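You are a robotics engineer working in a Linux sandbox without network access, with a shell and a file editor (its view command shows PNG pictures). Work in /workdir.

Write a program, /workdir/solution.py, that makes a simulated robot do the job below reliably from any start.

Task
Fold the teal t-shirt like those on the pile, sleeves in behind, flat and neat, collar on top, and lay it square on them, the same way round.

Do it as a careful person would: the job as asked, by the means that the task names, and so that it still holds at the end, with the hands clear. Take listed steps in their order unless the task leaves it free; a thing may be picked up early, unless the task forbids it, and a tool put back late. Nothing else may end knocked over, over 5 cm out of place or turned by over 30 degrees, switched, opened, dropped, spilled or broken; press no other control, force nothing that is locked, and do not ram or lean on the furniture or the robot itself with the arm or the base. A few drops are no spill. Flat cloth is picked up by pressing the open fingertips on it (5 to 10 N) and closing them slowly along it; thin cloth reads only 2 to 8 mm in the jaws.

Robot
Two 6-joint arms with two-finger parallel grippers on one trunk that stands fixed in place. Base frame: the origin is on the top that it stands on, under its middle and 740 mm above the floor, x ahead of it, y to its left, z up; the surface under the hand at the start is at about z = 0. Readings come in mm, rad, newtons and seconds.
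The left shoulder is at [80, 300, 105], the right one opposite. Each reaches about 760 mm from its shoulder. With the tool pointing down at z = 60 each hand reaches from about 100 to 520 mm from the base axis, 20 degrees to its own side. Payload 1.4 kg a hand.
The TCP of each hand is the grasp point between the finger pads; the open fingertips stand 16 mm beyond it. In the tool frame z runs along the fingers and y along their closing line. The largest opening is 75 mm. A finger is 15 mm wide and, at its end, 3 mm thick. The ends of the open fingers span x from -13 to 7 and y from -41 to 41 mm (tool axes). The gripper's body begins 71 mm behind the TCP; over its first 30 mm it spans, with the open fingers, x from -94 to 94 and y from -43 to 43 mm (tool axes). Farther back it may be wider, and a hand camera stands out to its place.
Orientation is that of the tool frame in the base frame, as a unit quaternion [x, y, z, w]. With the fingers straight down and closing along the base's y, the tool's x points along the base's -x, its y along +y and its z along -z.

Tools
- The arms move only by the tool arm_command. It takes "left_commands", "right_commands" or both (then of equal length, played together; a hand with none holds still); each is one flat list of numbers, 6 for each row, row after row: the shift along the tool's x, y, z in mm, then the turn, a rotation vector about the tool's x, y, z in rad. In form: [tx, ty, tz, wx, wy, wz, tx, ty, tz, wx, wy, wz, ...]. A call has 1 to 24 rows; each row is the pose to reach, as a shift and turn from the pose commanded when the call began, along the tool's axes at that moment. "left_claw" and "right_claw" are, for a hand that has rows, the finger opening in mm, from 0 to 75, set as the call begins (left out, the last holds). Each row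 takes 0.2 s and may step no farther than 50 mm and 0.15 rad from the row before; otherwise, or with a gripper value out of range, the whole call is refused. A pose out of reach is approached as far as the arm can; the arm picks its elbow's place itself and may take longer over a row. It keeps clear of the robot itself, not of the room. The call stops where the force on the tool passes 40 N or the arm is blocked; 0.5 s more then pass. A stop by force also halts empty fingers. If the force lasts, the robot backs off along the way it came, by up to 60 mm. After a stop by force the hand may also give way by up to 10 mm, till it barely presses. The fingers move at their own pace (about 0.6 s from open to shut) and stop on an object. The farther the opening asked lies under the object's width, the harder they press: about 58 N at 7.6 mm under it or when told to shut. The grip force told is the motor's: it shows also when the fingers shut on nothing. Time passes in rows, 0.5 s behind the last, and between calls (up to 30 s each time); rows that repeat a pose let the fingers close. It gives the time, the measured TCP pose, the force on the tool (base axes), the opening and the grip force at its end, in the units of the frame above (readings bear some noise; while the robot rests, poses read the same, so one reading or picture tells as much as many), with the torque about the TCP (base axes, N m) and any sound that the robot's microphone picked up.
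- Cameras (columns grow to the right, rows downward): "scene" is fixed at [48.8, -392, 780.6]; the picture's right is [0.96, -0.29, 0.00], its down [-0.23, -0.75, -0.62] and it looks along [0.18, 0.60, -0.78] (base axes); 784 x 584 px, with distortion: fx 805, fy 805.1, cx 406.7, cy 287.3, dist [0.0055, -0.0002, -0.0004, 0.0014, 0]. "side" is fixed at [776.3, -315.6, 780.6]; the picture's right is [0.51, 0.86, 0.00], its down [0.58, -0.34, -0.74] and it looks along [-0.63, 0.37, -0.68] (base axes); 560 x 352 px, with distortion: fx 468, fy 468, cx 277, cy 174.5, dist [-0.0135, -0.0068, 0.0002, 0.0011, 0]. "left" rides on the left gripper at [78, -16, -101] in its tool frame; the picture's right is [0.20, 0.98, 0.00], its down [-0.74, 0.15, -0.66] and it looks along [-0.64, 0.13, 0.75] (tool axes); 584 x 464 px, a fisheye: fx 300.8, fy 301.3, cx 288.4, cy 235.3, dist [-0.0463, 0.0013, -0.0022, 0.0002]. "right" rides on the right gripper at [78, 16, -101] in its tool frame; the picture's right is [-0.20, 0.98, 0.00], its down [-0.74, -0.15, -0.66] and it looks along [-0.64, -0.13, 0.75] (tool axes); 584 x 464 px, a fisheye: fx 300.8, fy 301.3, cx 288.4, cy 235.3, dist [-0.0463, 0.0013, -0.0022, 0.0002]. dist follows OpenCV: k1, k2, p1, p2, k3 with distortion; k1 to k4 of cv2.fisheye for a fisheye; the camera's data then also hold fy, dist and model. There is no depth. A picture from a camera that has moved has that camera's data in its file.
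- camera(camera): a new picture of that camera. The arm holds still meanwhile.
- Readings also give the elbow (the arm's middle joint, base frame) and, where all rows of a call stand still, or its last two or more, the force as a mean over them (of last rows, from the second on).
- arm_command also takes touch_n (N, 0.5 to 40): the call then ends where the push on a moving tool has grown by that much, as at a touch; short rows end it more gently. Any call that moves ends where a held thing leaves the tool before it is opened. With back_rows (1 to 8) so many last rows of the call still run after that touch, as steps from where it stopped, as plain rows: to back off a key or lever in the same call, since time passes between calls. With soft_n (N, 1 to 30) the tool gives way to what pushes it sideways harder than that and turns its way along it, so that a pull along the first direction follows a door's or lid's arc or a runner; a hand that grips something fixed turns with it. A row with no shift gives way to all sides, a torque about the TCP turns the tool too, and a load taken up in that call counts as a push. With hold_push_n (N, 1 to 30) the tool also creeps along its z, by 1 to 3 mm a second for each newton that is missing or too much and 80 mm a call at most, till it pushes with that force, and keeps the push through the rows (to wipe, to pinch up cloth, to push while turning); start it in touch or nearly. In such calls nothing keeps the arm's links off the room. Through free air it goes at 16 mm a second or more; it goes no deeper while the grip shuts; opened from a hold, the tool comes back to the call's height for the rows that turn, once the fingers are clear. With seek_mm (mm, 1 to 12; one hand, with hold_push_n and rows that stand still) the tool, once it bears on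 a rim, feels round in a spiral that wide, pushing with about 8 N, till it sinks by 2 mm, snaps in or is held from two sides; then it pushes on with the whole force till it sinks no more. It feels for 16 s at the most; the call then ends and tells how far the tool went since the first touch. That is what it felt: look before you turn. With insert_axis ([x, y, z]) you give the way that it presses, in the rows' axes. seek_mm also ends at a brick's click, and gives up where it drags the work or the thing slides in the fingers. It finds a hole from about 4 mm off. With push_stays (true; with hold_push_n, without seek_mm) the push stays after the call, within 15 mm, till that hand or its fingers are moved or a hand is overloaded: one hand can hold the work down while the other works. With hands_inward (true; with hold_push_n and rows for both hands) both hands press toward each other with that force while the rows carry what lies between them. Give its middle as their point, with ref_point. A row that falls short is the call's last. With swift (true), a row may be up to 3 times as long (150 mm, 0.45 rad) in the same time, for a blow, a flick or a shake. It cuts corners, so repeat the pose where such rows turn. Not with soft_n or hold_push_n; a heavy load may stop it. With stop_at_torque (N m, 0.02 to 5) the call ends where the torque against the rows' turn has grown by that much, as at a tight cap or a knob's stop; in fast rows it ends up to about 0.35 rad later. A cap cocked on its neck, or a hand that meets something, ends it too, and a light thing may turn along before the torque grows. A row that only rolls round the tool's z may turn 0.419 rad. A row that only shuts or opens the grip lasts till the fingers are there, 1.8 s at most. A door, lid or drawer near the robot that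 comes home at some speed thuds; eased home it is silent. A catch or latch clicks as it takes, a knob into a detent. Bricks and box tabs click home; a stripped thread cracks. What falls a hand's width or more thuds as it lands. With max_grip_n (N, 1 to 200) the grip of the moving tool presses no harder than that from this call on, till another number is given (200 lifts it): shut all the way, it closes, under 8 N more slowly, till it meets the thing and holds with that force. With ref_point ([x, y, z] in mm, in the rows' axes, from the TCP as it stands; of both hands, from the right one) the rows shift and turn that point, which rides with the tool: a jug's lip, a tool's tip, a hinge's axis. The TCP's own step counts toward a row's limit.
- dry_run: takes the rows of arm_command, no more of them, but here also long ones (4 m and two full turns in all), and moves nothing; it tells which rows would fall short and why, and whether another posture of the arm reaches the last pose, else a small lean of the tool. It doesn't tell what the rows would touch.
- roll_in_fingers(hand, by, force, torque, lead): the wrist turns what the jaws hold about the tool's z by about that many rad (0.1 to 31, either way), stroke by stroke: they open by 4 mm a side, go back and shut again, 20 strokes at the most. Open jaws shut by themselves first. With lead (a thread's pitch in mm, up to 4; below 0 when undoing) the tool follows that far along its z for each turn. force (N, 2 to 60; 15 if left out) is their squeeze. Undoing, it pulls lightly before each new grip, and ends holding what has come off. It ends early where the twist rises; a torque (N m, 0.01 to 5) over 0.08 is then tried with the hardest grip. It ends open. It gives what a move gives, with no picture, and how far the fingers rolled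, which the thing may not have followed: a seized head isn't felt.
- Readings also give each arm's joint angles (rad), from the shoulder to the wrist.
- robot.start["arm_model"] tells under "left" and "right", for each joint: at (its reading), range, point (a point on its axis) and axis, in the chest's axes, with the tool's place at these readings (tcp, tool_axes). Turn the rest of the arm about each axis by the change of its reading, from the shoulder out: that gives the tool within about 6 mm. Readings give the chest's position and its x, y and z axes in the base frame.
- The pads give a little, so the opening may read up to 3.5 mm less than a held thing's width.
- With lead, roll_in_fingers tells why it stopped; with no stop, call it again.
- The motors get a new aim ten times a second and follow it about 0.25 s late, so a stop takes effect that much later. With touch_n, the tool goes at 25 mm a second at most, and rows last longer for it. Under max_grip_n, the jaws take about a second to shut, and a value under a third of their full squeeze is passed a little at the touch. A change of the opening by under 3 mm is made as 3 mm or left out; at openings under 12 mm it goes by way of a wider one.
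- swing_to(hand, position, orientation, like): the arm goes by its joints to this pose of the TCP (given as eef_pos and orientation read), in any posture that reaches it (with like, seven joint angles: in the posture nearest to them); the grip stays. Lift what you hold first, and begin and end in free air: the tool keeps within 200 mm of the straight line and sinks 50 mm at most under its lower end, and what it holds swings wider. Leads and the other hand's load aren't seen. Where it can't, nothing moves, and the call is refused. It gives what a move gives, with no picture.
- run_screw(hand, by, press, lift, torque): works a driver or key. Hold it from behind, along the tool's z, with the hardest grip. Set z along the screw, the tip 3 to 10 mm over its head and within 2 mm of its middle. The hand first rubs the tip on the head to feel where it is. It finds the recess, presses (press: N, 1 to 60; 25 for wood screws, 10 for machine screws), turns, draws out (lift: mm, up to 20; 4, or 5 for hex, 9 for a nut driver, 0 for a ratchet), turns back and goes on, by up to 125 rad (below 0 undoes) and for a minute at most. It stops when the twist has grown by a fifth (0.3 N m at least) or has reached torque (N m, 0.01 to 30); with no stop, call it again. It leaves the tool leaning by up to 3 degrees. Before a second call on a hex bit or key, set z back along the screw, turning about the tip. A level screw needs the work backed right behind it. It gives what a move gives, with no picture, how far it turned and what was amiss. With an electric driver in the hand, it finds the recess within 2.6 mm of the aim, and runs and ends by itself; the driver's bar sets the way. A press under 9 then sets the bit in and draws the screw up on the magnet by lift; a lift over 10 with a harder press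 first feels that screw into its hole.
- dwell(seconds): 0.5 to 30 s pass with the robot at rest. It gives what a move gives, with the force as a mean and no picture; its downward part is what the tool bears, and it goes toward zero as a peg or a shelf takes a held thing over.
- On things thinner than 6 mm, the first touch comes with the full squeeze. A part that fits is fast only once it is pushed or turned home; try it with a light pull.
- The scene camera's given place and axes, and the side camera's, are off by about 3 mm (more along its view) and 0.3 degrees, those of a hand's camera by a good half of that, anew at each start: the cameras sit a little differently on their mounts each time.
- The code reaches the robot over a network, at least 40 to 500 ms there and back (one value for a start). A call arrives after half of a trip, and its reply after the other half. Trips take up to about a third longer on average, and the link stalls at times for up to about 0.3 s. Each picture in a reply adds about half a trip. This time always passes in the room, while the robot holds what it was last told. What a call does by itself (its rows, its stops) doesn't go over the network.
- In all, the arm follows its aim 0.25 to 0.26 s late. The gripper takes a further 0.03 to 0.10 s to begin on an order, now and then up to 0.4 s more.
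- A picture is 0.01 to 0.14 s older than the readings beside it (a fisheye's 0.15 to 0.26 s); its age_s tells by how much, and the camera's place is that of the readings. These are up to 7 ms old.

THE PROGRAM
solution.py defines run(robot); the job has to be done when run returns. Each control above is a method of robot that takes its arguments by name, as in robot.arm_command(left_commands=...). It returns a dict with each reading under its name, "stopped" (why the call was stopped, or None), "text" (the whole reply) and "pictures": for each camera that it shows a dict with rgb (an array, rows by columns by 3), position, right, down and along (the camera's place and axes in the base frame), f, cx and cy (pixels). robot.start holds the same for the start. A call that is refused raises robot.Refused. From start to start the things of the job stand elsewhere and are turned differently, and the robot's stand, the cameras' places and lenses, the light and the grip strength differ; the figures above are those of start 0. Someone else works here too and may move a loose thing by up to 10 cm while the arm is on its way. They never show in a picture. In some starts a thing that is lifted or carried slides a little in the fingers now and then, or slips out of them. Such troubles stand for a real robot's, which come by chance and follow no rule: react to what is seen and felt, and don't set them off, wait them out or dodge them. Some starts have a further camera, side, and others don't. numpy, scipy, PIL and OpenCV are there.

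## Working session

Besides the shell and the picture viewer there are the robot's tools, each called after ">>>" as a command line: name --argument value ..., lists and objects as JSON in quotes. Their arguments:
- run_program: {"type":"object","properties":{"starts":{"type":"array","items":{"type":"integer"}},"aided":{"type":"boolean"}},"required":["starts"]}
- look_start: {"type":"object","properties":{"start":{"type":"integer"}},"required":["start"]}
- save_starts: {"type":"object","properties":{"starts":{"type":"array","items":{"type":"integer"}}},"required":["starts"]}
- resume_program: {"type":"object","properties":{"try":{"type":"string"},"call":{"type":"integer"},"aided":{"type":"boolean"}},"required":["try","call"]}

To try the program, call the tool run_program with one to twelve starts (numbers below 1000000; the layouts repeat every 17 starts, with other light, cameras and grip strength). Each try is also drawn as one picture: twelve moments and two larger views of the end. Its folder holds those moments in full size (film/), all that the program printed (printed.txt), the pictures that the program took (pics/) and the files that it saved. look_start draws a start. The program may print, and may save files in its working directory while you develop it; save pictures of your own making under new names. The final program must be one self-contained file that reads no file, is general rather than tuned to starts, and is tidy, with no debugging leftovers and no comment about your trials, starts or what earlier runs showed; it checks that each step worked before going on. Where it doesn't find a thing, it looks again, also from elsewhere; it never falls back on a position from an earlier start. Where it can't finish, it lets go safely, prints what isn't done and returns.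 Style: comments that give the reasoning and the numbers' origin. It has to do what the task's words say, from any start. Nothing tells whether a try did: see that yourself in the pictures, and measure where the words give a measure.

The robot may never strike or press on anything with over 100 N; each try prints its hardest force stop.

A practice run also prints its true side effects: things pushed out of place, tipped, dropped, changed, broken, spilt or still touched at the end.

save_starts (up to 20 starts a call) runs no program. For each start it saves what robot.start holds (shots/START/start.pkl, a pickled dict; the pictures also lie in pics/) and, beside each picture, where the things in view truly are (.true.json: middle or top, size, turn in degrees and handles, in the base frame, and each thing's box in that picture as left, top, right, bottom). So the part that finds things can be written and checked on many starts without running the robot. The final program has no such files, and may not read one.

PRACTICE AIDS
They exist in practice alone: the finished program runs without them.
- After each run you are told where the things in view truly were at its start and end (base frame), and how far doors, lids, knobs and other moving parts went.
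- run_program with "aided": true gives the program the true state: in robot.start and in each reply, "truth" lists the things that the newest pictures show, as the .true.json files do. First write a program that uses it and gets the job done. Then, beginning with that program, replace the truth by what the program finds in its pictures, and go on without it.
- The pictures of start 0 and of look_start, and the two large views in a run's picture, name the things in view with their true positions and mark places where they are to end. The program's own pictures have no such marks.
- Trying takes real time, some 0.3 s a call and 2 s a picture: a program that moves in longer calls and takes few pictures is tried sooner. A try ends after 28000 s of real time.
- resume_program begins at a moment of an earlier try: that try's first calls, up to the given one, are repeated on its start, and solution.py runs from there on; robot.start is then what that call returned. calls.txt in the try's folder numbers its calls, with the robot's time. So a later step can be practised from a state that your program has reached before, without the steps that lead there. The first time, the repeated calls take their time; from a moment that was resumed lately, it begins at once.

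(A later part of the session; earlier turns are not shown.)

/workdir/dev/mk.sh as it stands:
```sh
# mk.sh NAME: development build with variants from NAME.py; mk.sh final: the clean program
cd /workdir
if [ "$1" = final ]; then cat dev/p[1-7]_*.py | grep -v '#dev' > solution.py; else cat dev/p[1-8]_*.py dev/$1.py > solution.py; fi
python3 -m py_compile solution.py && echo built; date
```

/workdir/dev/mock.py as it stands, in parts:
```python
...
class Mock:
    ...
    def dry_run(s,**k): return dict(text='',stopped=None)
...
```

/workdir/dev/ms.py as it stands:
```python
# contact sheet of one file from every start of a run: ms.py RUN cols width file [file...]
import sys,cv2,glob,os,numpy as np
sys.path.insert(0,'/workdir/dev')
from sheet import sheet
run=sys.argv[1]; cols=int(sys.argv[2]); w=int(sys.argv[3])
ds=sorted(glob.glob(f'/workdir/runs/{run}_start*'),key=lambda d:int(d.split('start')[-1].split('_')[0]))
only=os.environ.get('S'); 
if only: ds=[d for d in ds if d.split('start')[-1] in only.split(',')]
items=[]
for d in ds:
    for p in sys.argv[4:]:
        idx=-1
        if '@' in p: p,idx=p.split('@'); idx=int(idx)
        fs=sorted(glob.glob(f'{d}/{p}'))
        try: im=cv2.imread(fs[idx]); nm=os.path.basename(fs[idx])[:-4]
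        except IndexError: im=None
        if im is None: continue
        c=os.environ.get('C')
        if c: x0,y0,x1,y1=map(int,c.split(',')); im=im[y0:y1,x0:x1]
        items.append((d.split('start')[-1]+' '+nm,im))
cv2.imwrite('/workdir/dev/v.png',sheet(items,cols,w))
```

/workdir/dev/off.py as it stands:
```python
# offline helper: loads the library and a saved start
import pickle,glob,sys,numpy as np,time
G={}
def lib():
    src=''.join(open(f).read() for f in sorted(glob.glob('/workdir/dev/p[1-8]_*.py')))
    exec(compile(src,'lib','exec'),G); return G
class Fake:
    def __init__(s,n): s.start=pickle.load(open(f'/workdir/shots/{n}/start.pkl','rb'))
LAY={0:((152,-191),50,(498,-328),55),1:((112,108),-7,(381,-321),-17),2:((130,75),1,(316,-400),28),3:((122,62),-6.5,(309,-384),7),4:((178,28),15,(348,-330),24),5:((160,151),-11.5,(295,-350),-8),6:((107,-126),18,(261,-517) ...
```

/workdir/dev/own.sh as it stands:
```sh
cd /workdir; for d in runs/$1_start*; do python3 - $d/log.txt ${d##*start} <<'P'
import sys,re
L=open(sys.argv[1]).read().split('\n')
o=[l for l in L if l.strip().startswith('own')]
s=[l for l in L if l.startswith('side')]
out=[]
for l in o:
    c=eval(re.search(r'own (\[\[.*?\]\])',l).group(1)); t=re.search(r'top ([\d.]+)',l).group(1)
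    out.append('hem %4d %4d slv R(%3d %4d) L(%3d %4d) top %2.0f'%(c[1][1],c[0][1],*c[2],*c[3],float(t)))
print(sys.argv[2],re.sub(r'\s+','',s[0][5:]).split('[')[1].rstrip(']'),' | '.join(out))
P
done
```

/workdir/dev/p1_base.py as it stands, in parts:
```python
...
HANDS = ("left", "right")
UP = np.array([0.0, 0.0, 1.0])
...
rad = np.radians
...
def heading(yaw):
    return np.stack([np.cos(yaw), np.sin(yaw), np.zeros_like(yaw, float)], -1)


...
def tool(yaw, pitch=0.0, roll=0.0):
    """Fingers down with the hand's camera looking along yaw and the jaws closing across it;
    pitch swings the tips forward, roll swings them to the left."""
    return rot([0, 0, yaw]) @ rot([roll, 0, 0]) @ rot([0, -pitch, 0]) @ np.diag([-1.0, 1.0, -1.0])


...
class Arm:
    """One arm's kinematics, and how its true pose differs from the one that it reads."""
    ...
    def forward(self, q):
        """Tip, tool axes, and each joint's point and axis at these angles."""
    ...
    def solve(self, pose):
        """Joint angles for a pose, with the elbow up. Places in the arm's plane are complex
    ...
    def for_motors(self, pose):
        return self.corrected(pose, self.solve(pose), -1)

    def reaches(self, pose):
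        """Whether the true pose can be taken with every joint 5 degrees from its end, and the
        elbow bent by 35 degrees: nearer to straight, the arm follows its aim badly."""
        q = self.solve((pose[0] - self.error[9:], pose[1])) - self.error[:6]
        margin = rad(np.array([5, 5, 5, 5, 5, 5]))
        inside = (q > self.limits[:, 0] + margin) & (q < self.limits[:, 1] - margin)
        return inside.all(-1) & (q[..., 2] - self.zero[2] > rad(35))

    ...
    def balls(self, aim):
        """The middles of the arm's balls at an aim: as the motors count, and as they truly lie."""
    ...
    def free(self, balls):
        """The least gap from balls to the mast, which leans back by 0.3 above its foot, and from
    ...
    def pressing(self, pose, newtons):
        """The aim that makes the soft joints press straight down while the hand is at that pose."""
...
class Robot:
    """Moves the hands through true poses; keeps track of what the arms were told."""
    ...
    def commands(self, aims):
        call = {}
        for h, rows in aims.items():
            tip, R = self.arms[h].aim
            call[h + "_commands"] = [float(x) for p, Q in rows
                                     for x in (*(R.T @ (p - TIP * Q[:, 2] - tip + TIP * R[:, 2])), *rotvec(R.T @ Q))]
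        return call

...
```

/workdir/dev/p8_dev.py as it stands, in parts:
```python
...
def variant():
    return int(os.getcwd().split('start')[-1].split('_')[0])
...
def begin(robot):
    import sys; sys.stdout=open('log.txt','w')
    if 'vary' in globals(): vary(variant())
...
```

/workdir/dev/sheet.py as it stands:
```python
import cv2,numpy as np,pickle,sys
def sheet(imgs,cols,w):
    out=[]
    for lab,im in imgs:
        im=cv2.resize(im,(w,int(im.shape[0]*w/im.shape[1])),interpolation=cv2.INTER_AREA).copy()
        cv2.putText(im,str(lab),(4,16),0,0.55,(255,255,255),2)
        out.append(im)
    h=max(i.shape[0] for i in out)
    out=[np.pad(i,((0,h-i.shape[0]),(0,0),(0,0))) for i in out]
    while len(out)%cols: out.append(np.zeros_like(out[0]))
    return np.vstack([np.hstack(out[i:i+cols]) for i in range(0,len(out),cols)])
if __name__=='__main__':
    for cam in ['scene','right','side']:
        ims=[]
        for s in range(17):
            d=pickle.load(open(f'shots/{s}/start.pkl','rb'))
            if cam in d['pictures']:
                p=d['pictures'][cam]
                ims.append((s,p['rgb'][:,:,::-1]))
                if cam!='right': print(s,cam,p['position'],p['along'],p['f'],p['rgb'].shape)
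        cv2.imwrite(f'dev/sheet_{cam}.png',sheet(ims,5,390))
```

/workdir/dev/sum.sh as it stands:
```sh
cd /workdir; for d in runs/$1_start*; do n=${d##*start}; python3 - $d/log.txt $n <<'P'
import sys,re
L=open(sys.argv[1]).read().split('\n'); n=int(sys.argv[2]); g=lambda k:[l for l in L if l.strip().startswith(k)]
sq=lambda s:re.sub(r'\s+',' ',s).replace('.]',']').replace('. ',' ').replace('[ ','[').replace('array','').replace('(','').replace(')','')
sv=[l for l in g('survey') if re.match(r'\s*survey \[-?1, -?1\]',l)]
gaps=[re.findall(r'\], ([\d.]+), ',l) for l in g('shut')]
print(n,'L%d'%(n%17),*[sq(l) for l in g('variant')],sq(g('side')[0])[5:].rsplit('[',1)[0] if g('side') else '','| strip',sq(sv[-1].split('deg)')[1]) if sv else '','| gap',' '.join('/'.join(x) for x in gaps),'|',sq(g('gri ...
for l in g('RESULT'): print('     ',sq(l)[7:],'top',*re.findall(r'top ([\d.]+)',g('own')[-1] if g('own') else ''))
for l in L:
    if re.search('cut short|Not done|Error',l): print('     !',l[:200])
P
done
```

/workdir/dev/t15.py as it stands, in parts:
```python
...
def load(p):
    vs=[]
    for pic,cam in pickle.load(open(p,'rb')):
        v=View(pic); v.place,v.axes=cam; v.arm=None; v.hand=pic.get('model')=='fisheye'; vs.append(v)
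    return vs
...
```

```bash
cd /workdir/dev; sh sum.sh 034 | cut -c1-210; sh own.sh 034; python3 ms.py 034 4 400 end.png; cut -c1-220 ../runs/034_start683/log.txt;  cut -c1-220 ../runs/034_start734/log.txt
```

```text
683 L3 variant 0 -1 [-0 -90] 0.0  | strip  | gap  | 
     ! cut short: None ["left hand out of reach, approached as far as the arm can: row 6 (row 6: the arm would meet the robot's body; short by 7.0 mm and 0.017 rad)"]
     ! cut short: None ["left hand out of reach, approached as far as the arm can: row 5 (row 5: the arm would meet the robot's body; short by 4.0 mm and 0.017 rad)"]
     ! cut short: None ["left hand out of reach, approached as far as the arm can: row 5 (row 5: the arm would meet the robot's body; short by 6.0 mm and 0.017 rad)"]
     ! cut short: None ["left hand out of reach, approached as far as the arm can: row 5 (row 5: the arm would meet the robot's body; short by 10.0 mm and 0.035 rad)"]
     ! Not done: 0 of 2 sides are folded, and the shirt is not on the pile (the cloth could not be kept hold of)
688 L8 variant 0 -1 [-0 -60] 20.0  | strip  75.10878 87.9 [[-66., -77], [68., 86]] | gap 3.7/3.7 3.1/2.8 8.4 |  flip -1 pitch 0 10 30 40 40 40 20 40 40
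      [-122 -80.2] [113 80.6] near [[-110.0, -73.0], [-114.0, 69.0]] turn -1.4 match 83.1 out 0 113.7 top 85.0
     ! Not done: the packet's size is over 25 mm from the pile's
696 L16 variant 0 -1 [30 -120] 15.0  | strip  71.15119 84.6 [[-69., -84], [69., 82]] | gap 4.4/3.6 3.4/2.9 7.8 |  flip -1 pitch 0 0 20 30 40 30 20 40 40
      [-112.1 -98.3] [112.7 75.1] near [[-104.0, -79.0], [-106.0, 78.0]] turn -1.2 match 79.8 out 0 119.7 top 80.0
700 L3 variant 1 -1 [0 -90] 25.0  | strip  80.37334 80.0 [[-70., -82], [69., 80]] | gap 3.5/3.8 3.5/3.8 7.0 |  flip -1 pitch 0 0 20 30 40 30 20 30 20
      [-121.4 -93 ] [112.7 81 ] near [[-115.0, -80.0], [-110.0, 76.0]] turn -3.9 match 79.2 out 0 110.5 top 78.0
705 L8 variant 1 -1 [-0 -60] 20.0  | strip  71.67653 84.6 [[-62., -79], [65., 88]] | gap 3.6/3.2 3.4/4.0 7.4 |  flip -1 pitch -6 10 20 40 50 40 20 40 40
      [-119.7 -70.9] [109.5 86.1] near [[-95.0, -73.0], [-112.0, 72.0]] turn -0.5 match 81.9 out 0 125.8 top 84.0
     ! Not done: the packet's size is over 25 mm from the pile's
713 L16 variant 1 -1 [30 -180] 5.0  | strip  75.59086 86.2 [[-68., -83], [69., 81]] | gap 3.1/2.8 3.0/3.6 7.7 |  flip -1 pitch 0 0 20 30 40 30 20 40 40
      [-115.6 -98.9] [114.5 77.7] near [[-111.0, -79.0], [-109.0, 77.0]] turn -2.5 match 84.8 out 0 115.1 top 83.0
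717 L3 variant 2 -1 [-0 -90] 25.0  | strip  79.13851 85.1 [[-66., -91], [67., 86]] | gap 3.8/3.6 4.0/4.2 6.4 |  flip -1 pitch 0 0 20 30 30 30 20 40 20
      [-114.7 -104.4] [114.2 84.7] near [[-102.0, -84.0], [-107.0, 71.0]] turn -2.7 match 81.8 out 0 131.6 top 83.0
722 L8 variant 2 -1 [0 -90] 20.0  | strip  81.026886 85.7 [[-67., -90], [65., 85]] | gap 4.2/3.4 3.6/3.8 6.7 |  flip -1 pitch 0 10 20 40 40 30 20 40 40
      [-125.3 -93.4] [104.6 80.1] near [[-103.0, -83.0], [-103.0, 72.0]] turn -2.6 match 79.1 out 0 112.8 top 83.0
730 L16 variant 2 -1 [-0 -150] 10.0  | strip  78.21087 86.0 [[-71., -81], [69., 90]] | gap 4.3/3.4 3.4/3.8 7.3 |  flip -1 pitch -6 0 10 30 40 30 20 40 40
      [-119.1 -105.6] [104.8 81.5] near [[-95.0, -70.0], [-101.0, 77.0]] turn -4.1 match 86.4 out 0 117.4 top 82.0
734 L3 variant 3 -1 [0 -60] 0.0  | strip  | gap 3.8/3.8 | 
     ! cut short: None ["left hand out of reach, approached as far as the arm can: row 6 (row 6: the arm would meet the robot's body; short by 5.0 mm and 0.017 rad)"]
     ! cut short: None ["left hand out of reach, approached as far as the arm can: row 5 (row 5: the arm would meet the robot's body; short by 7.0 mm and 0.017 rad)"]
     ! cut short: None ["left hand out of reach, approached as far as the arm can: row 5 (row 5: the arm would meet the robot's body; short by 7.0 mm and 0.017 rad)"]
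     ! cut short: None ["left hand out of reach, approached as far as the arm can: row 6 (row 6: the arm would meet the robot's body; short by 10.0 mm and 0.035 rad)"]
     ! cut short: None ["left hand out of reach, approached as far as the arm can: row 5 (row 5: the arm would meet the robot's body; short by 8.0 mm and 0.017 rad)"]
     ! Not done: 1 of 2 sides are folded, and the shirt is not on the pile (the cloth could not be kept hold of)
739 L8 variant 3 -1 [0 -120] 15.0  | strip  75.303154 86.6 [[-67., -76], [66., 83]] | gap 3.6/3.6 3.6/3.6 7.8 |  flip -1 pitch 0 10 20 40 40 30 20 40 40
      [-122.8 -90.2] [103.5 83.1] near [[-103.0, -73.0], [-104.0, 63.0]] turn -1.8 match 82.0 out 0 116.4 top 89.0
747 L16 variant 3 -1 [30 -120] 15.0  | strip  78.6919 82.5 [[-65., -91], [65., 88]] | gap 4.2/3.4 3.4/3.4 8.0 |  flip -1 pitch 0 0 10 30 40 30 20 40 40
      [-111 -100.8] [110 76.5] near [[-98.0, -92.0], [-95.0, 72.0]] turn -3.0 match 80.5 out 0 128.0 top 87.0
683 -0.-90.]0.0 hem -153  160 slv R(346 -247) L(348  246) top 17 | hem -154  150 slv R(353 -241) L(347  242) top 20 | hem -152  145 slv R(353 -240) L(349  234) top 23 | hem -125  163 slv R(354 -213) L(349  250) top 27 | hem -139  149 slv R(362 -220) L(347  243) top 27 | hem -140  148 slv R(369 -213) L(344  250) top 27 | hem -143  144 slv R(371 -213) L(342  249) top 27 | hem -128  159 slv R(353 -219) L(351  245) top 27
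688 -0.-60.]20.0 hem   -3  161 slv R(352   67) L(344  252) top 20 | hem   12   -6 slv R(345   80) L(375  -18) top 26 | hem   -1   -6 slv R( 30   61) L( 49  -37) top 85
696 30.-120.]15.0 hem   16  165 slv R(364   63) L(343  253) top 20 | hem    8   -1 slv R(354   75) L(363  -29) top 26 | hem    1    7 slv R( 71   17) L( 51  -48) top 80
700 0.-90.]25.0 hem    5  167 slv R(362   34) L(347  256) top 23 | hem   -7   -5 slv R(369   53) L(384  -10) top 25 | hem  -21  -10 slv R( 58   43) L( 63  -30) top 78
705 -0.-60.]20.0 hem   -9  151 slv R(353   53) L(343  243) top 20 | hem   11   -4 slv R(351   67) L(373  -37) top 32 | hem    7    0 slv R( 52   68) L( 55  -52) top 84
713 30.-180.]5.0 hem   14  164 slv R(371   51) L(346  252) top 19 | hem    8   -1 slv R(371   68) L(370  -20) top 26 | hem  -15   -2 slv R( 71   53) L( 57  -39) top 83
717 -0.-90.]25.0 hem    7  165 slv R(371   55) L(348  251) top 22 | hem    6  -16 slv R(376   53) L(376  -35) top 24 | hem  -13  -10 slv R( 67   27) L( 64  -45) top 83
722 0.-90.]20.0 hem    1  167 slv R(364   61) L(346  251) top 19 | hem    5   -9 slv R(367   59) L(380  -26) top 23 | hem  -15  -23 slv R( 41   36) L( 45  -47) top 83
730 -0.-150.]10.0 hem   17  160 slv R(352   65) L(343  249) top 21 | hem    7    1 slv R(354   83) L(366  -35) top 31 | hem  -14   18 slv R( 45   68) L( 50  -49) top 82
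734 0.-60.]0.0 hem -159  158 slv R(353 -244) L(347  248) top 17 | hem -160  145 slv R(360 -241) L(345  239) top 25 | hem -136  154 slv R(362 -222) L(346  252) top 31 | hem -133  157 slv R(357 -226) L(351  247) top 31 | hem -149  142 slv R(351 -246) L(351  227) top 31 | hem -115  165 slv R(356 -207) L(352  254) top 29 | hem -125  153 slv R(365 -209) L(349  251) top 29 | hem -150  128 slv R(353 -245) L(350  215) top 29 | hem -119  159 slv R(361 -206) L(349  254) top 29 | hem  -55  173 slv R(362   -4) L(348  260) top 20
739 0.-120.]15.0 hem    1  169 slv R(346   70) L(343  251) top 20 | hem   -3  -14 slv R(355   82) L(379  -24) top 30 | hem  -28  -29 slv R( 33   55) L( 58  -55) top 89
747 30.-120.]15.0 hem   19  168 slv R(371   17) L(345  253) top 20 | hem   26  -20 slv R(377   10) L(366  -26) top 30 | hem    8  -18 slv R( 60   20) L( 50  -41) top 87
variant 0
shirt (121, 61, -6.3 deg) 90.941986 95.2
  pile (309, -386, 8.4 deg) 82.94573 89.6 [22.9 30.7]
  pile (307, -388, 7.9 deg) 72.53656 97.6 [14.4 25.2]
side -1 [ -0. -90.] 0.0 [74.5 87.5] 11.9
 plan True [('left', 12, [162.0, -19.0, 3.0], 171, 10), ('right', 21, [494.0, -69.0, 3.0], -9, 20)]
  hover 3.2 97.4 1390
cut short: None ["left hand out of reach, approached as far as the arm can: row 6 (row 6: the arm would meet the robot's body; short by 7.0 mm and 0.017 rad)"]
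  survey [] (120, 61, -6.4 deg) 84.80763 82.4 []
   own [[1, 160], [-1, -153], [346, -247], [348, 246]] z [2, 2, 2, 2] neck [433  -7] top 17.0 pile [ 238. -421.] None [232.  -3.]
side -1 [  0. -90.] 0.0 [74.5 87.5] 35.0
 plan True [('left', 12, [161.0, -18.0, 3.0], 171, 10), ('right', 21, [493.0, -68.0, 3.0], -9, 20)]
  hover 5.1 81.6 1142
cut short: None ["left hand out of reach, approached as far as the arm can: row 5 (row 5: the arm would meet the robot's body; short by 4.0 mm and 0.017 rad)"]
  survey [] (118, 63, -7.1 deg) 80.813156 62.7 []
   own [[1, 150], [4, -154], [353, -241], [347, 242]] z [2, 2, 2, 2] neck [435 -10] top 20.0 pile [ 245. -420.] None [235.  -5.]
side -1 [  0. -60.] 5.0 [74.5 87.5] 57.4
 plan True [('left', 12, [158.0, -17.0, 3.0], 171, 10), ('right', 21, [489.0, -71.0, 3.0], -9, 20)]
  hover 12.6 70.3 1188
cut short: None ["left hand out of reach, approached as far as the arm can: row 5 (row 5: the arm would meet the robot's body; short by 6.0 mm and 0.017 rad)"]
  survey [] (118, 64, -6.5 deg) 79.222046 62.6 []
   own [[2, 145], [4, -152], [353, -240], [349, 234]] z [2, 2, 2, 2] neck [434 -20] top 23.0 pile [ 241. -423.] None [234. -10.]
side -1 [ -0. -60.] 5.0 [74.5 87.5] 77.6
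 plan True [('left', 11, [159.0, -16.0, 3.0], 171, 10), ('right', 21, [490.0, -67.0, 3.0], -9, 20)]
  hover 11.6 66.5 1173
cut short: None ["left hand out of reach, approached as far as the arm can: row 5 (row 5: the arm would meet the robot's body; short by 10.0 mm and 0.035 rad)"]
  survey [] (116, 41, -6.6 deg) 75.6356 61.4 []
   own [[1, 163], [2, -125], [354, -213], [349, 250]] z [2, 2, 2, 2] neck [431  -4] top 27.0 pile [ 240. -400.] None [233.  10.]
side -1 [  0. -30.] 5.0 [74.5 87.5] 98.0
 plan True [('left', 11, [158.0, -39.0, 3.0], 171, 10), ('right', 19, [489.0, -90.0, 3.0], -9, 20)]
  hover 21.3 44.8 1291
  survey [] (115, 55, -7.8 deg) 75.717896 49.2 []
   own [[1, 149], [8, -139], [362, -220], [347, 243]] z [2, 2, 2, 2] neck [434  -9] top 27.0 pile [ 252. -409.] None [236.   1.]
  survey [] (113, 56, -9.0 deg) 74.81299 53.3 []
   own [[0, 148], [13, -140], [369, -213], [344, 250]] z [2, 2, 2, 2] neck [437  -1] top 27.0 pile [ 262. -404.] None [238.   5.]
  survey [] (113, 60, -9.5 deg) 73.49242 50.8 []
   own [[-1, 144], [15, -143], [371, -213], [342, 249]] z [2, 2, 2, 2] neck [437  -1] top 27.0 pile [ 266. -405.] None [238.   4.]
side -1 [  0. -30.] 10.0 [74.5 87.5] 131.7
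 plan True [('left', 18, [150.0, -22.0, 3.0], 168, 0), ('right', 18, [478.0, -90.0, 3.0], -12, 10)]
  hover 30.0 52.3 1571
  survey [] (117, 44, -6.2 deg) 77.18979 61.6 []
   own [[2, 159], [1, -128], [353, -219], [351, 245]] z [2, 2, 2, 2] neck [431 -10] top 27.0 pile [ 237. -404.] None [233.   5.]
Not done: 0 of 2 sides are folded, and the shirt is not on the pile (the cloth could not be kept hold of)
variant 3
shirt (119, 59, -6.5 deg) 89.50589 94.1
  pile (306, -389, 8.7 deg) 84.781555 83.4 [28.4 38.6]
  pile (306, -390, 8.2 deg) 83.40631 97.7 [11.9 30.9]
side -1 [  0. -60.] 0.0 [74.5 87.5] 12.9
 plan True [('left', 14, [160.0, -21.0, 3.0], 171, 10), ('right', 22, [491.0, -72.0, 3.0], -9, 20)]
  hover 2.7 90.1 1358
cut short: None ["left hand out of reach, approached as far as the arm can: row 6 (row 6: the arm would meet the robot's body; short by 5.0 mm and 0.017 rad)"]
  survey [] (119, 66, -7.7 deg) 84.66753 84.5 []
   own [[1, 158], [5, -159], [353, -244], [347, 248]] z [2, 2, 2, 2] neck [436  -4] top 17.0 pile [ 249. -421.] None [235.  -1.]
side -1 [  0. -60.] 5.0 [74.5 87.5] 36.8
 plan True [('left', 15, [158.0, -14.0, 3.0], 170, 10), ('right', 23, [488.0, -72.0, 3.0], -10, 20)]
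  hover 4.6 75.1 1377
cut short: None ["left hand out of reach, approached as far as the arm can: row 5 (row 5: the arm would meet the robot's body; short by 7.0 mm and 0.017 rad)"]
  survey [] (119, 73, -8.4 deg) 81.22118 73.4 []
   own [[-1, 145], [7, -160], [360, -241], [345, 239]] z [2, 2, 2, 2] neck [434 -13] top 25.0 pile [ 255. -424.] None [235.  -8.]
side -1 [  0. -60.] 5.0 [74.5 87.5] 56.8
 plan True [('left', 17, [157.0, -8.0, 3.0], 169, 10), ('right', 23, [487.0, -70.0, 3.0], -11, 20)]
  hover 8.8 63.4 1395
cut short: None ["left hand out of reach, approached as far as the arm can: row 5 (row 5: the arm would meet the robot's body; short by 7.0 mm and 0.017 rad)"]
  survey [] (114, 59, -8.8 deg) 75.39821 56.4 []
   own [[0, 154], [9, -136], [362, -222], [346, 252]] z [2, 2, 2, 2] neck [435  -1] top 31.0 pile [ 261. -407.] None [237.   6.]
  survey [] (115, 56, -7.6 deg) 72.198586 48.0 []
   own [[2, 157], [5, -133], [357, -226], [351, 247]] z [2, 2, 2, 2] neck [434  -7] top 31.0 pile [ 251. -410.] None [236.   4.]
  survey [] (119, 71, -6.9 deg) 74.05058 57.2 []
   own [[2, 142], [1, -149], [351, -246], [351, 227]] z [2, 2, 2, 2] neck [431 -28] top 31.0 pile [ 243. -429.] None [233. -15.]
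side -1 [ -0. -60.] 5.0 [74.5 87.5] 97.1
 plan True [('left', 15, [160.0, -9.0, 3.0], 171, 10), ('right', 23, [491.0, -62.0, 3.0], -9, 20)]
  hover 5.0 60.3 1358
cut short: None ["left hand out of reach, approached as far as the arm can: row 6 (row 6: the arm would meet the robot's body; short by 10.0 mm and 0.035 rad)"]
  survey [] (112, 45, -8.2 deg) 71.41764 65.2 []
   own [[2, 165], [6, -115], [356, -207], [352, 254]] z [2, 2, 2, 2] neck [431   0] top 29.0 pile [ 256. -396.] None [236.  15.]
side -1 [  0. -30.] 5.0 [74.5 87.5] 118.8
 plan True [('left', 14, [151.0, -36.0, 3.0], 170, 10), ('right', 21, [481.0, -97.0, 3.0], -10, 20)]
  hover 5.7 47.7 1289
cut short: None ["left hand out of reach, approached as far as the arm can: row 5 (row 5: the arm would meet the robot's body; short by 8.0 mm and 0.017 rad)"]
  survey [] (111, 57, -9.6 deg) 69.48112 51.4 []
   own [[1, 153], [13, -125], [365, -209], [349, 251]] z [2, 2, 2, 2] neck [435  -1] top 29.0 pile [ 268. -402.] None [238.  10.]
  survey [] (121, 81, -7.9 deg) 67.44426 58.3 []
   own [[0, 128], [3, -150], [353, -245], [350, 215]] z [2, 2, 2, 2] neck [429 -38] top 29.0 pile [ 251. -435.] None [233. -22.]
  survey [] (112, 51, -9.1 deg) 66.94106 49.8 []
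   own [[1, 159], [10, -119], [361, -206], [349, 254]] z [2, 2, 2, 2] neck [433   2] top 29.0 pile [ 263. -398.] None [237.  14.]
side -1 [ -0. -30.] 5.0 [74.5 87.5] 157.1
 plan True [('left', 27, [150.0, -31.0, 3.0], 179, 0), ('right', 20, [478.0, -96.0, 3.0], -11, 10)]
  hover 17.1 47.9 1233
   shut [('left', [0.0, 2.0, 2.0], 3.8, 9.1), ('right', [-0.0, 0.0, -1.0], 3.8, 8.1)]
   down [('left', [3.0, 2.0, 2.0], 3.8), ('right', [1.0, -0.0, -1.0], 3.4)] 181.9
  survey [-1] (119, 18, -4.6 deg) 91.53207 83.2 [array([ -99., -117.])]
  survey [] (126, 76, -7.4 deg) 55.799473 45.5 []
   own [[0, 173], [6, -55], [362, -4], [348, 260]] z [2, 2, 2, 3] neck [431  13] top 20.0 pile [ 222. -385.] None [232.  31.]
Not done: 1 of 2 sides are folded, and the shirt is not on the pile (the cloth could not be kept hold of)
```

View /workdir/dev/v.png

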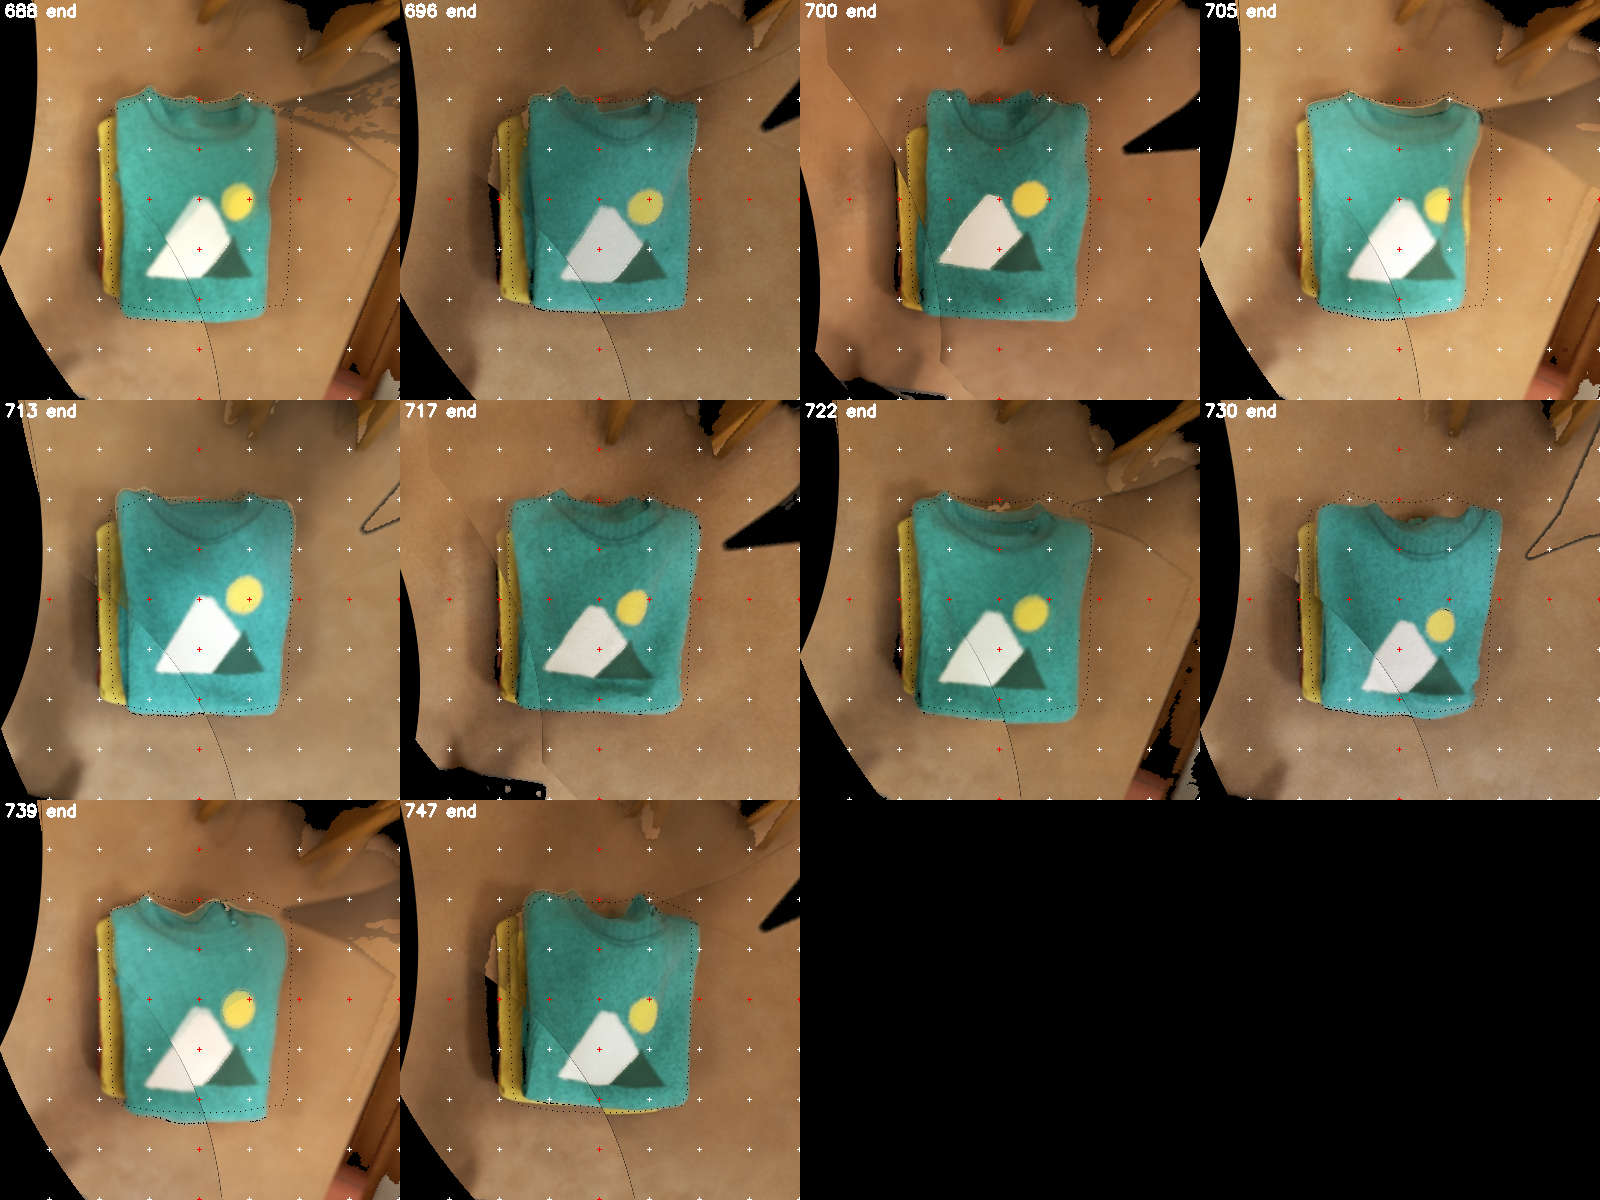

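```bash
cd /workdir/dev; cat > t24.py <<'E'
from off import *
globals().update(lib())
bot=Robot(Fake(3)); a=bot.arms['left']
for p,yaw,pitch in [((162,-19,3),171,10),((162,-19,3),171,-10),((150,-31,3),179,0)]:
    pose=(np.array(p,float),tool(rad(yaw),rad(pitch)))
    for nm,aim in (('plain',a.for_motors(pose)),('press',a.pressing(pose,7))):
        b=a.balls(aim); x,y,z=b[0].T
        print(p,yaw,pitch,nm,aim[0].round(),'free',a.free(b).round(),'mast',(np.hypot(x+.3*np.maximum(z-80,0),y)-a.BALLS[:,3]-40).round(), b[0][-3:].round().tolist(), np.degrees(a.solve(aim)).round())
E
python3 t24.py; ls ../runs/034_start683/film; grep -n "" ../runs/034_start683/calls.txt | sed -n 18,26p | cut -c1-200; cat e17.py | head -50; ls *.pkl *.json
```

```text
(162, -19, 3) 171 10 plain [163. -21.   3.] free 72.0 mast [186. 194. 184. 149. 147. 144. 128. 161. 122. 100. 112. 112.  73. 158.
 223.] [[121.0, -14.0, 138.0], [199.0, -27.0, 129.0], [268.0, -37.0, 117.0]] [  74.   18.  107.   59.   81. -115.]
(162, -19, 3) 171 10 press [159. -12. -11.] free 67.0 mast [184. 190. 179. 145. 145. 141. 125. 155. 118.  95. 107. 108.  67. 151.
 216.] [[119.0, -11.0, 125.0], [198.0, -23.0, 114.0], [266.0, -33.0, 100.0]] [  74.   20.  108.   59.   81. -115.]
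(162, -19, 3) 171 -10 plain [162. -22.   3.] free 22.0 mast [186. 197. 189. 133. 111.  88.  54.  88.  51.  46. 106.  90.  22. 114.
 186.] [[78.0, -8.0, 115.0], [154.0, -20.0, 134.0], [223.0, -31.0, 146.0]] [  85.   13.  117.   47.  100. -104.]
(162, -19, 3) 171 -10 press [152. -11. -15.] free 15.0 mast [184. 193. 183. 127. 106.  85.  51.  82.  48.  39.  96.  83.  15. 106.
 177.] [[74.0, -2.0, 102.0], [152.0, -15.0, 116.0], [221.0, -27.0, 124.0]] [  85.   15.  118.   47.   97. -104.]
(150, -31, 3) 179 0 plain [150. -33.   3.] free 38.0 mast [182. 187. 175. 128. 115. 103.  82. 121.  76.  63.  99.  91.  39. 126.
 196.] [[85.0, -32.0, 128.0], [165.0, -33.0, 133.0], [235.0, -34.0, 133.0]] [ 82.  18. 108.  54.  90. -99.]
(150, -31, 3) 179 0 press [143. -24. -12.] free 31.0 mast [180. 183. 169. 122. 111. 100.  78. 115.  72.  57.  91.  85.  31. 119.
 187.] [[83.0, -28.0, 115.0], [163.0, -29.0, 117.0], [233.0, -30.0, 114.0]] [ 82.  20. 109.  54.  88. -99.]
00_0s.png
01_12s.png
02_28s.png
03_46s.png
04_54s.png
05_74s.png
06_88s.png
07_107s.png
08_122s.png
09_132s.png
10_143s.png
11_153s.png
18:18 23.3 s camera
19:19 23.4 s camera
20:20 25.3 s arm_command
21:21 27.0 s arm_command
22:22 28.4 s arm_command
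23:23 31.5 s arm_command
24:24 31.5 s camera
25:25 35.0 s arm_command
26:26 35.1 s camera


LAY={0:((152,-191),50,(498,-328),55),1:((112,108),-7,(381,-321),-17),2:((130,75),1,(316,-400),28),3:((122,62),-6.5,(309,-384),7),4:((178,28),15,(348,-330),24),5:((160,151),-11.5,(295,-350),-8),6:((107,-126),18,(261,-517),-26),7:((226,-108),57,(423,-302),74),8:((165,82),2,(352,-386),22),9:((156,14),18,(365,-392),-10),10:((108,-17),11.5,(287,-400),-28),11:((160,0),17,(299,-408),14),12:((151,-200),56,(421,-280),66),13:((161,-45),40,(475,-335),77),14:((174,164),-20,(318,-377),-8),15:((159,132),-19,(271,-352),25),16:((156,22),-12,(338,-437),5)}
def tr(bot,f,tag=''):
    t=truth(bot).get('teal t-shirt')
    if not t: return
    y=truth(bot).get('folded yellow t-shirt'); note('   own',tag,y['centre'][:2] if y and tag in('tow','end') else '',f.local(np.array(t['own_corners'])).round().astype(int).tolist(),'z',[int(c[2]) for c in t['own_corners']],'neck',f.local(np.array(t['neck'])).round().astype(int),'top',t['top_z'],'open',t['lies_open'])
    return t
def keep(name,views): pickle.dump([(v.picture,v.camera()) for v in views],open(name+'.pkl','wb'))
def approach(bot,plans,opening):
    for n,plan in zip(range(6),plans):
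        bot.travel({w.arm.name:hover(w.poses[0]) for w in plan},claws={w.arm.name:opening for w in plan})
        d=bot.robot.dry_run(**bot.commands({w.arm.name:[w.arm.for_motors(p) for p in w.poses[::len(w.poses)//24+1]] for w in plan}))
        note(' plan',[(w.arm.name,round(w.cost),w.poses[0][0].round().tolist(),round(np.degrees(bearing(-w.poses[0][1][:,0]))),round(np.degrees(np.arccos(min(1,-w.poses[0][1][2,2]))))) for w in plan],d['text'][:200])
        if 'fall short' not in d['text']: return plan
    raise GiveUp('no plan')
def pinch(bot,plan,n=7):
    P={w.arm.name:w.poses[0] for w in plan}
    rows=bot.rows({h:[raised(P[h],18),raised(P[h],7)] for h in P},20)
    for h in P:
        goal=bot.arms[h].pressing(P[h],n); rows[h]+=[between(rows[h][-1],goal,t) for t in (.35,.7,1)]
    bot.play(rows); bot.hold(P,1,claws={h:0 for h in P})
    note('   shut',[(h,(bot.arms[h].pose[0]-P[h][0]).round().tolist(),bot.arms[h].gap,bot.arms[h].force[2]) for h in P])
def survey(bot,f,u,spread=110):
    A=bot.arms; c=f.at(u,0); views=[]
    for h in HANDS:
        o=[k for k in HANDS if k!=h][0]
        bot.travel({h:vantage(A[h],np.array([f.at(u+a,b,10) for a in (-125,0,125) for b in (-spread,0,spread)])),o:A[o].park},claws={k:0 for k in HANDS}); views.append(bot.look(h))
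    return views
def rim_points(views,z): return np.vstack([v.ground(v.teal_rim(),z) for v in views])
def align(points,frame,keep):
    for tol in (20,15,10,7,5,5):
        p=frame.local(points); p=p[keep(*p.T)]; miss,n,d=SHIRT.offsets(p); w=1/(1+(d/tol)**2)**2
        J=np.c_[n,(p[:,0]-330)*n[:,1]-p[:,1]*n[:,0]]
        s=np.linalg.solve(J.T@(J*w[:,None])+np.diag([1,1,1e4]),J.T@(w*miss)); frame=frame.moved(*s,about=330)
    return frame,float(np.mean(d<8))
def edge(points,f,axis,at,span,window=45):
    p=f.local(points); x,y=p[:,1-axis],p[:,axis]; ok=(x>span[0])&(x<span[1])&(abs(y-at)<window)
    if ok.sum()<15: return at,0.
    x,y=x[ok]-np.mean(span),y[ok]; c=np.array([np.median(y),0]); J=np.c_[np.ones(len(x)),x]
    for tol in (15,8,5,5):
        w=1/(1+((y-J@c)/tol)**2)**2; c=np.linalg.solve(J.T@(J*w[:,None])+np.diag([0,1e3]),J.T@(w*y))
    return c[0],np.arctan(c[1])*(1 if axis else -1)
def packet(points,f,near):
    for it in range(2):
        n,a=edge(points,f,0,near,(-70,70)); r,b=edge(points,f,1,-95,(near+25,near+195)); l,c=edge(points,f,1,95,(near+25,near+195)); far,_=edge(points,f,0,435,(-80,80))
        g=f.moved(0,(l+r)/2,(a+1.5*b+1.5*c)/4,about=near+114); near=n
        if it==0: f=g
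    note('   packet',f,'near %.0f far %.0f right %.0f left %.0f'%(n,far,r,l),np.degrees([a,b,c]))
    return Frame(g.at(n+114,0),g.yaw),(l-r)/2
cal.pkl
err7.pkl
fb.pkl
queue.json
```

View /workdir/runs/034_start683/film.png

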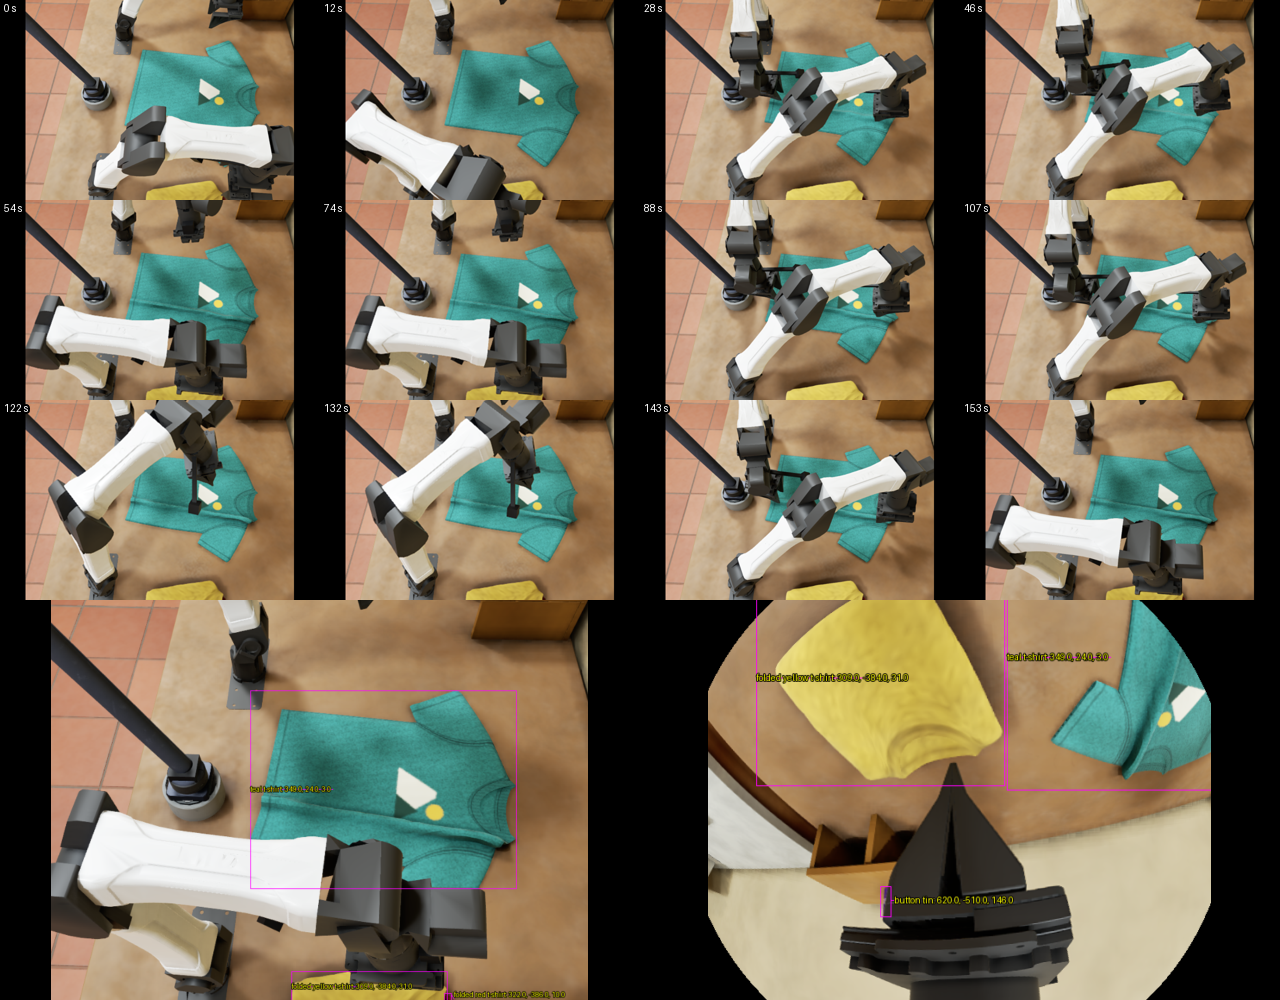

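```bash
cd /workdir/dev; cat > e24.py <<'E'
import re
def run(robot):
    begin(robot); bot=Robot(robot); rng=np.random.default_rng(variant()); out=[]
    for h in HANDS:
        a=bot.arms[h]; a.error[:]=0; n=0
        while n<110:
            yaw=rng.uniform(-np.pi,np.pi); R=tool(yaw,rad(rng.uniform(-25,40)),rad(rng.uniform(-8,8))); z=rng.choice([-10,-10,0,40,110,170])
            az=rad(rng.uniform(-40,75))*a.side; d=heading(az)
            P=np.array([d*r+z*UP for r in np.arange(260,40,-6.)])
            ok=a.reaches((P,R)); g=a.free(a.balls((P,np.tile(R,(len(P),1,1)))))
            i=int(np.argmax(g<60)); j=int(np.argmax(g<-10))
            if g[0]<60 or j==0 or not ok[max(i-1,0):j].all(): continue
            first=(P[i-1],R); lead=[a.forward(q)[:2] for q in np.linspace(a.q,a.solve(first),6)[1:]]
            if min(a.free(a.balls(p)) for p in lead)<45: continue
            rows=lead+[(p,R) for p in P[i:j+4]][:19]
            try: t=robot.dry_run(**bot.commands({h:rows}))['text']
            except robot.Refused as e: continue
            n+=1; out.append((h,rows,t))
        pickle.dump((robot.start['arm_model'],{k:v for k,v in robot.start.items() if k!='pictures'},out),open('probe.pkl','wb'))
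E
sh mk.sh e24
```

```text
built
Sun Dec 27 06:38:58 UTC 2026
```

>>> run_program --starts '[683]' --aided true

```text
start 683: the program ran to its end; ended at 22 s after 220 calls; force stops 0; side effects: none; picture: runs/035_start683/film.png
truly, at the start (base frame, mm): teal t-shirt middle [352.0, 36.0, 2.0], its own corners (two of the hem, then the upper outer ends) [[141.0, 228.0, 2.0], [103.0, -103.0, 2.0], [437.0, -227.0, 3.0], [494.0, 274.0, 3.0]], the middle of its top edge [554.0, 13.0, 2.0], 100% lying open; folded yellow t-shirt middle [309.0, -384.0, 31.0], turned -83.0 degrees; folded red t-shirt middle [322.0, -386.0, 10.0], turned -85.0 degrees; starch tin middle [620.0, 470.0, 159.0], turned -90.0 degrees; button tin middle [620.0, -510.0, 146.0], turned -90.0 degrees; soap tin middle [620.0, 600.0, 139.0], turned -90.0 degrees
truly, at the end (base frame, mm): teal t-shirt middle [352.0, 36.0, 2.0], its own corners (two of the hem, then the upper outer ends) [[141.0, 228.0, 2.0], [103.0, -103.0, 2.0], [437.0, -227.0, 3.0], [494.0, 274.0, 3.0]], the middle of its top edge [554.0, 13.0, 2.0], 100% lying open; folded yellow t-shirt middle [309.0, -384.0, 31.0], turned -83.0 degrees; folded red t-shirt middle [322.0, -386.0, 10.0], turned -85.0 degrees; starch tin middle [620.0, 470.0, 159.0], turned -90.0 degrees; button tin middle [620.0, -510.0, 146.0], turned -90.0 degrees; soap tin middle [620.0, 600.0, 139.0], turned -90.0 degrees
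```

```bash
cd /workdir/dev; cat > t25.py <<'E'
from off import *
import re
globals().update(lib())
am,st,out=pickle.load(open('/workdir/runs/035_start683/probe.pkl','rb'))
A={h:Arm(h,st) for h in HANDS}
for a in A.values(): a.error[:]=0
print(out[0][2][:700])
D=[]
for h,rows,t in out:
    a=A[h]; m=re.search(r"rows? (\d+)[^(]*\(row (\d+): ([^;]*);",t)
    if not m: k=None
    else: k=int(m.group(1))-1
    if k is not None and (k<6 or 'body' not in t): continue
    p=rows[k if k is not None else -1]; b=a.balls(p)[0]; x,y,z=b.T
    g=np.hypot(x+.3*np.maximum(z-80,0),y)-a.BALLS[:,3]-40; i=g.argmin()
    D.append((h,k is not None,i,g[i],b[i],p,rows[k-1] if k else None))
for i in range(15):
    for h in HANDS:
        d=[x for x in D if x[2]==i and x[0]==h]
        if d: print(i,h,' '.join('%d@%d%s'%(x[3],x[4][2],'' if x[1] else '*') for x in sorted(d,key=lambda x:x[4][2])))
pickle.dump(D,open('mast.pkl','wb'))
E
python3 t25.py
```

```text
left hand would fall short: row 5, 6, 7, 8, 9, 10, 11, 12, 13, 14, 15, 16, 17, 18, 19, 20, 21 (row 5: joint 6 at its end (1 is at the shoulder); short by 29.0 mm and 2.007 rad; no clear posture reaches the last pose from here)
7 left 12@171 -9@203 40@212 -2@224 -12@252 -14@260
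8 right 30@205
9 left 50@120
11 left 47@42 50@47 46@50 44@50 45@51 39@51 42@51 45@52 39@53 37@62 42@62 31@101
11 right 46@42 50@43 45@43 48@50 44@52 49@52 40@52 41@52 44@56 41@61 42@61 45@61 40@62 42@62 38@99 56@100* 34@100 21@101 33@102
12 left 5@88 47@95 24@101 26@105 86@112* 6@120 46@120 42@123 29@123 43@125 43@128 35@128 47@128 33@130 12@130 2@136 14@137 46@138 49@140 41@143 24@161 39@162 37@171 18@174 25@179 -19@217 7@236
12 right 5@85 48@86 18@89 34@90 41@92 38@98 48@99 29@101 2@104 52@111 33@112 49@115 38@117 11@119 11@124 19@124 38@125 20@125 48@126 17@126 38@126 30@127 52@128 36@129 49@130 41@131 10@131 36@132 42@133 50@133 50@138 18@138 -7@145 14@150 -3@157 -5@174 31@174 -16@204 14@214 -11@225 22@232
13 left 18@101 1@104 -4@112 25@137 -1@213*
13 right 28@100 28@126 12@132 18@144
14 left 23@52 -15@56 7@58 21@58 3@59 -4@60 13@63 0@65 -10@72 7@74 -17@75 3@79 0@79 -2@80* -19@85 -21@90 4@92 -6@101 -3@104 -26@104* -4@104 8@105 1@109 -8@111 1@115 3@116 10@118* -13@121 -4@122 -6@125 -22@126* -8@131 -5@132 -21@137 -22@138* -1@140 -1@141 -30@144 -14@145 -20@148 3@149 -14@178 -18@184 -30@186 6@187 -30@188 14@191 -31@220* -11@221 -13@232 -27@238 -32@240* -24@255*
14 right -12@62 -8@63 -2@64 -19@71 -25@71* 4@83 -10@88 3@96 -23@97* -9@98 6@103 1@107 11@109 0@110 -6@121 -19@123 -28@127* -15@135 -8@139 -22@139 -18@139 -27@140* -25@140 -12@141 -33@169* -9@174 -18@174 -22@178 -2@179 -19@187 -30@196* -8@208 -20@213 -18@247* -31@249*
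```

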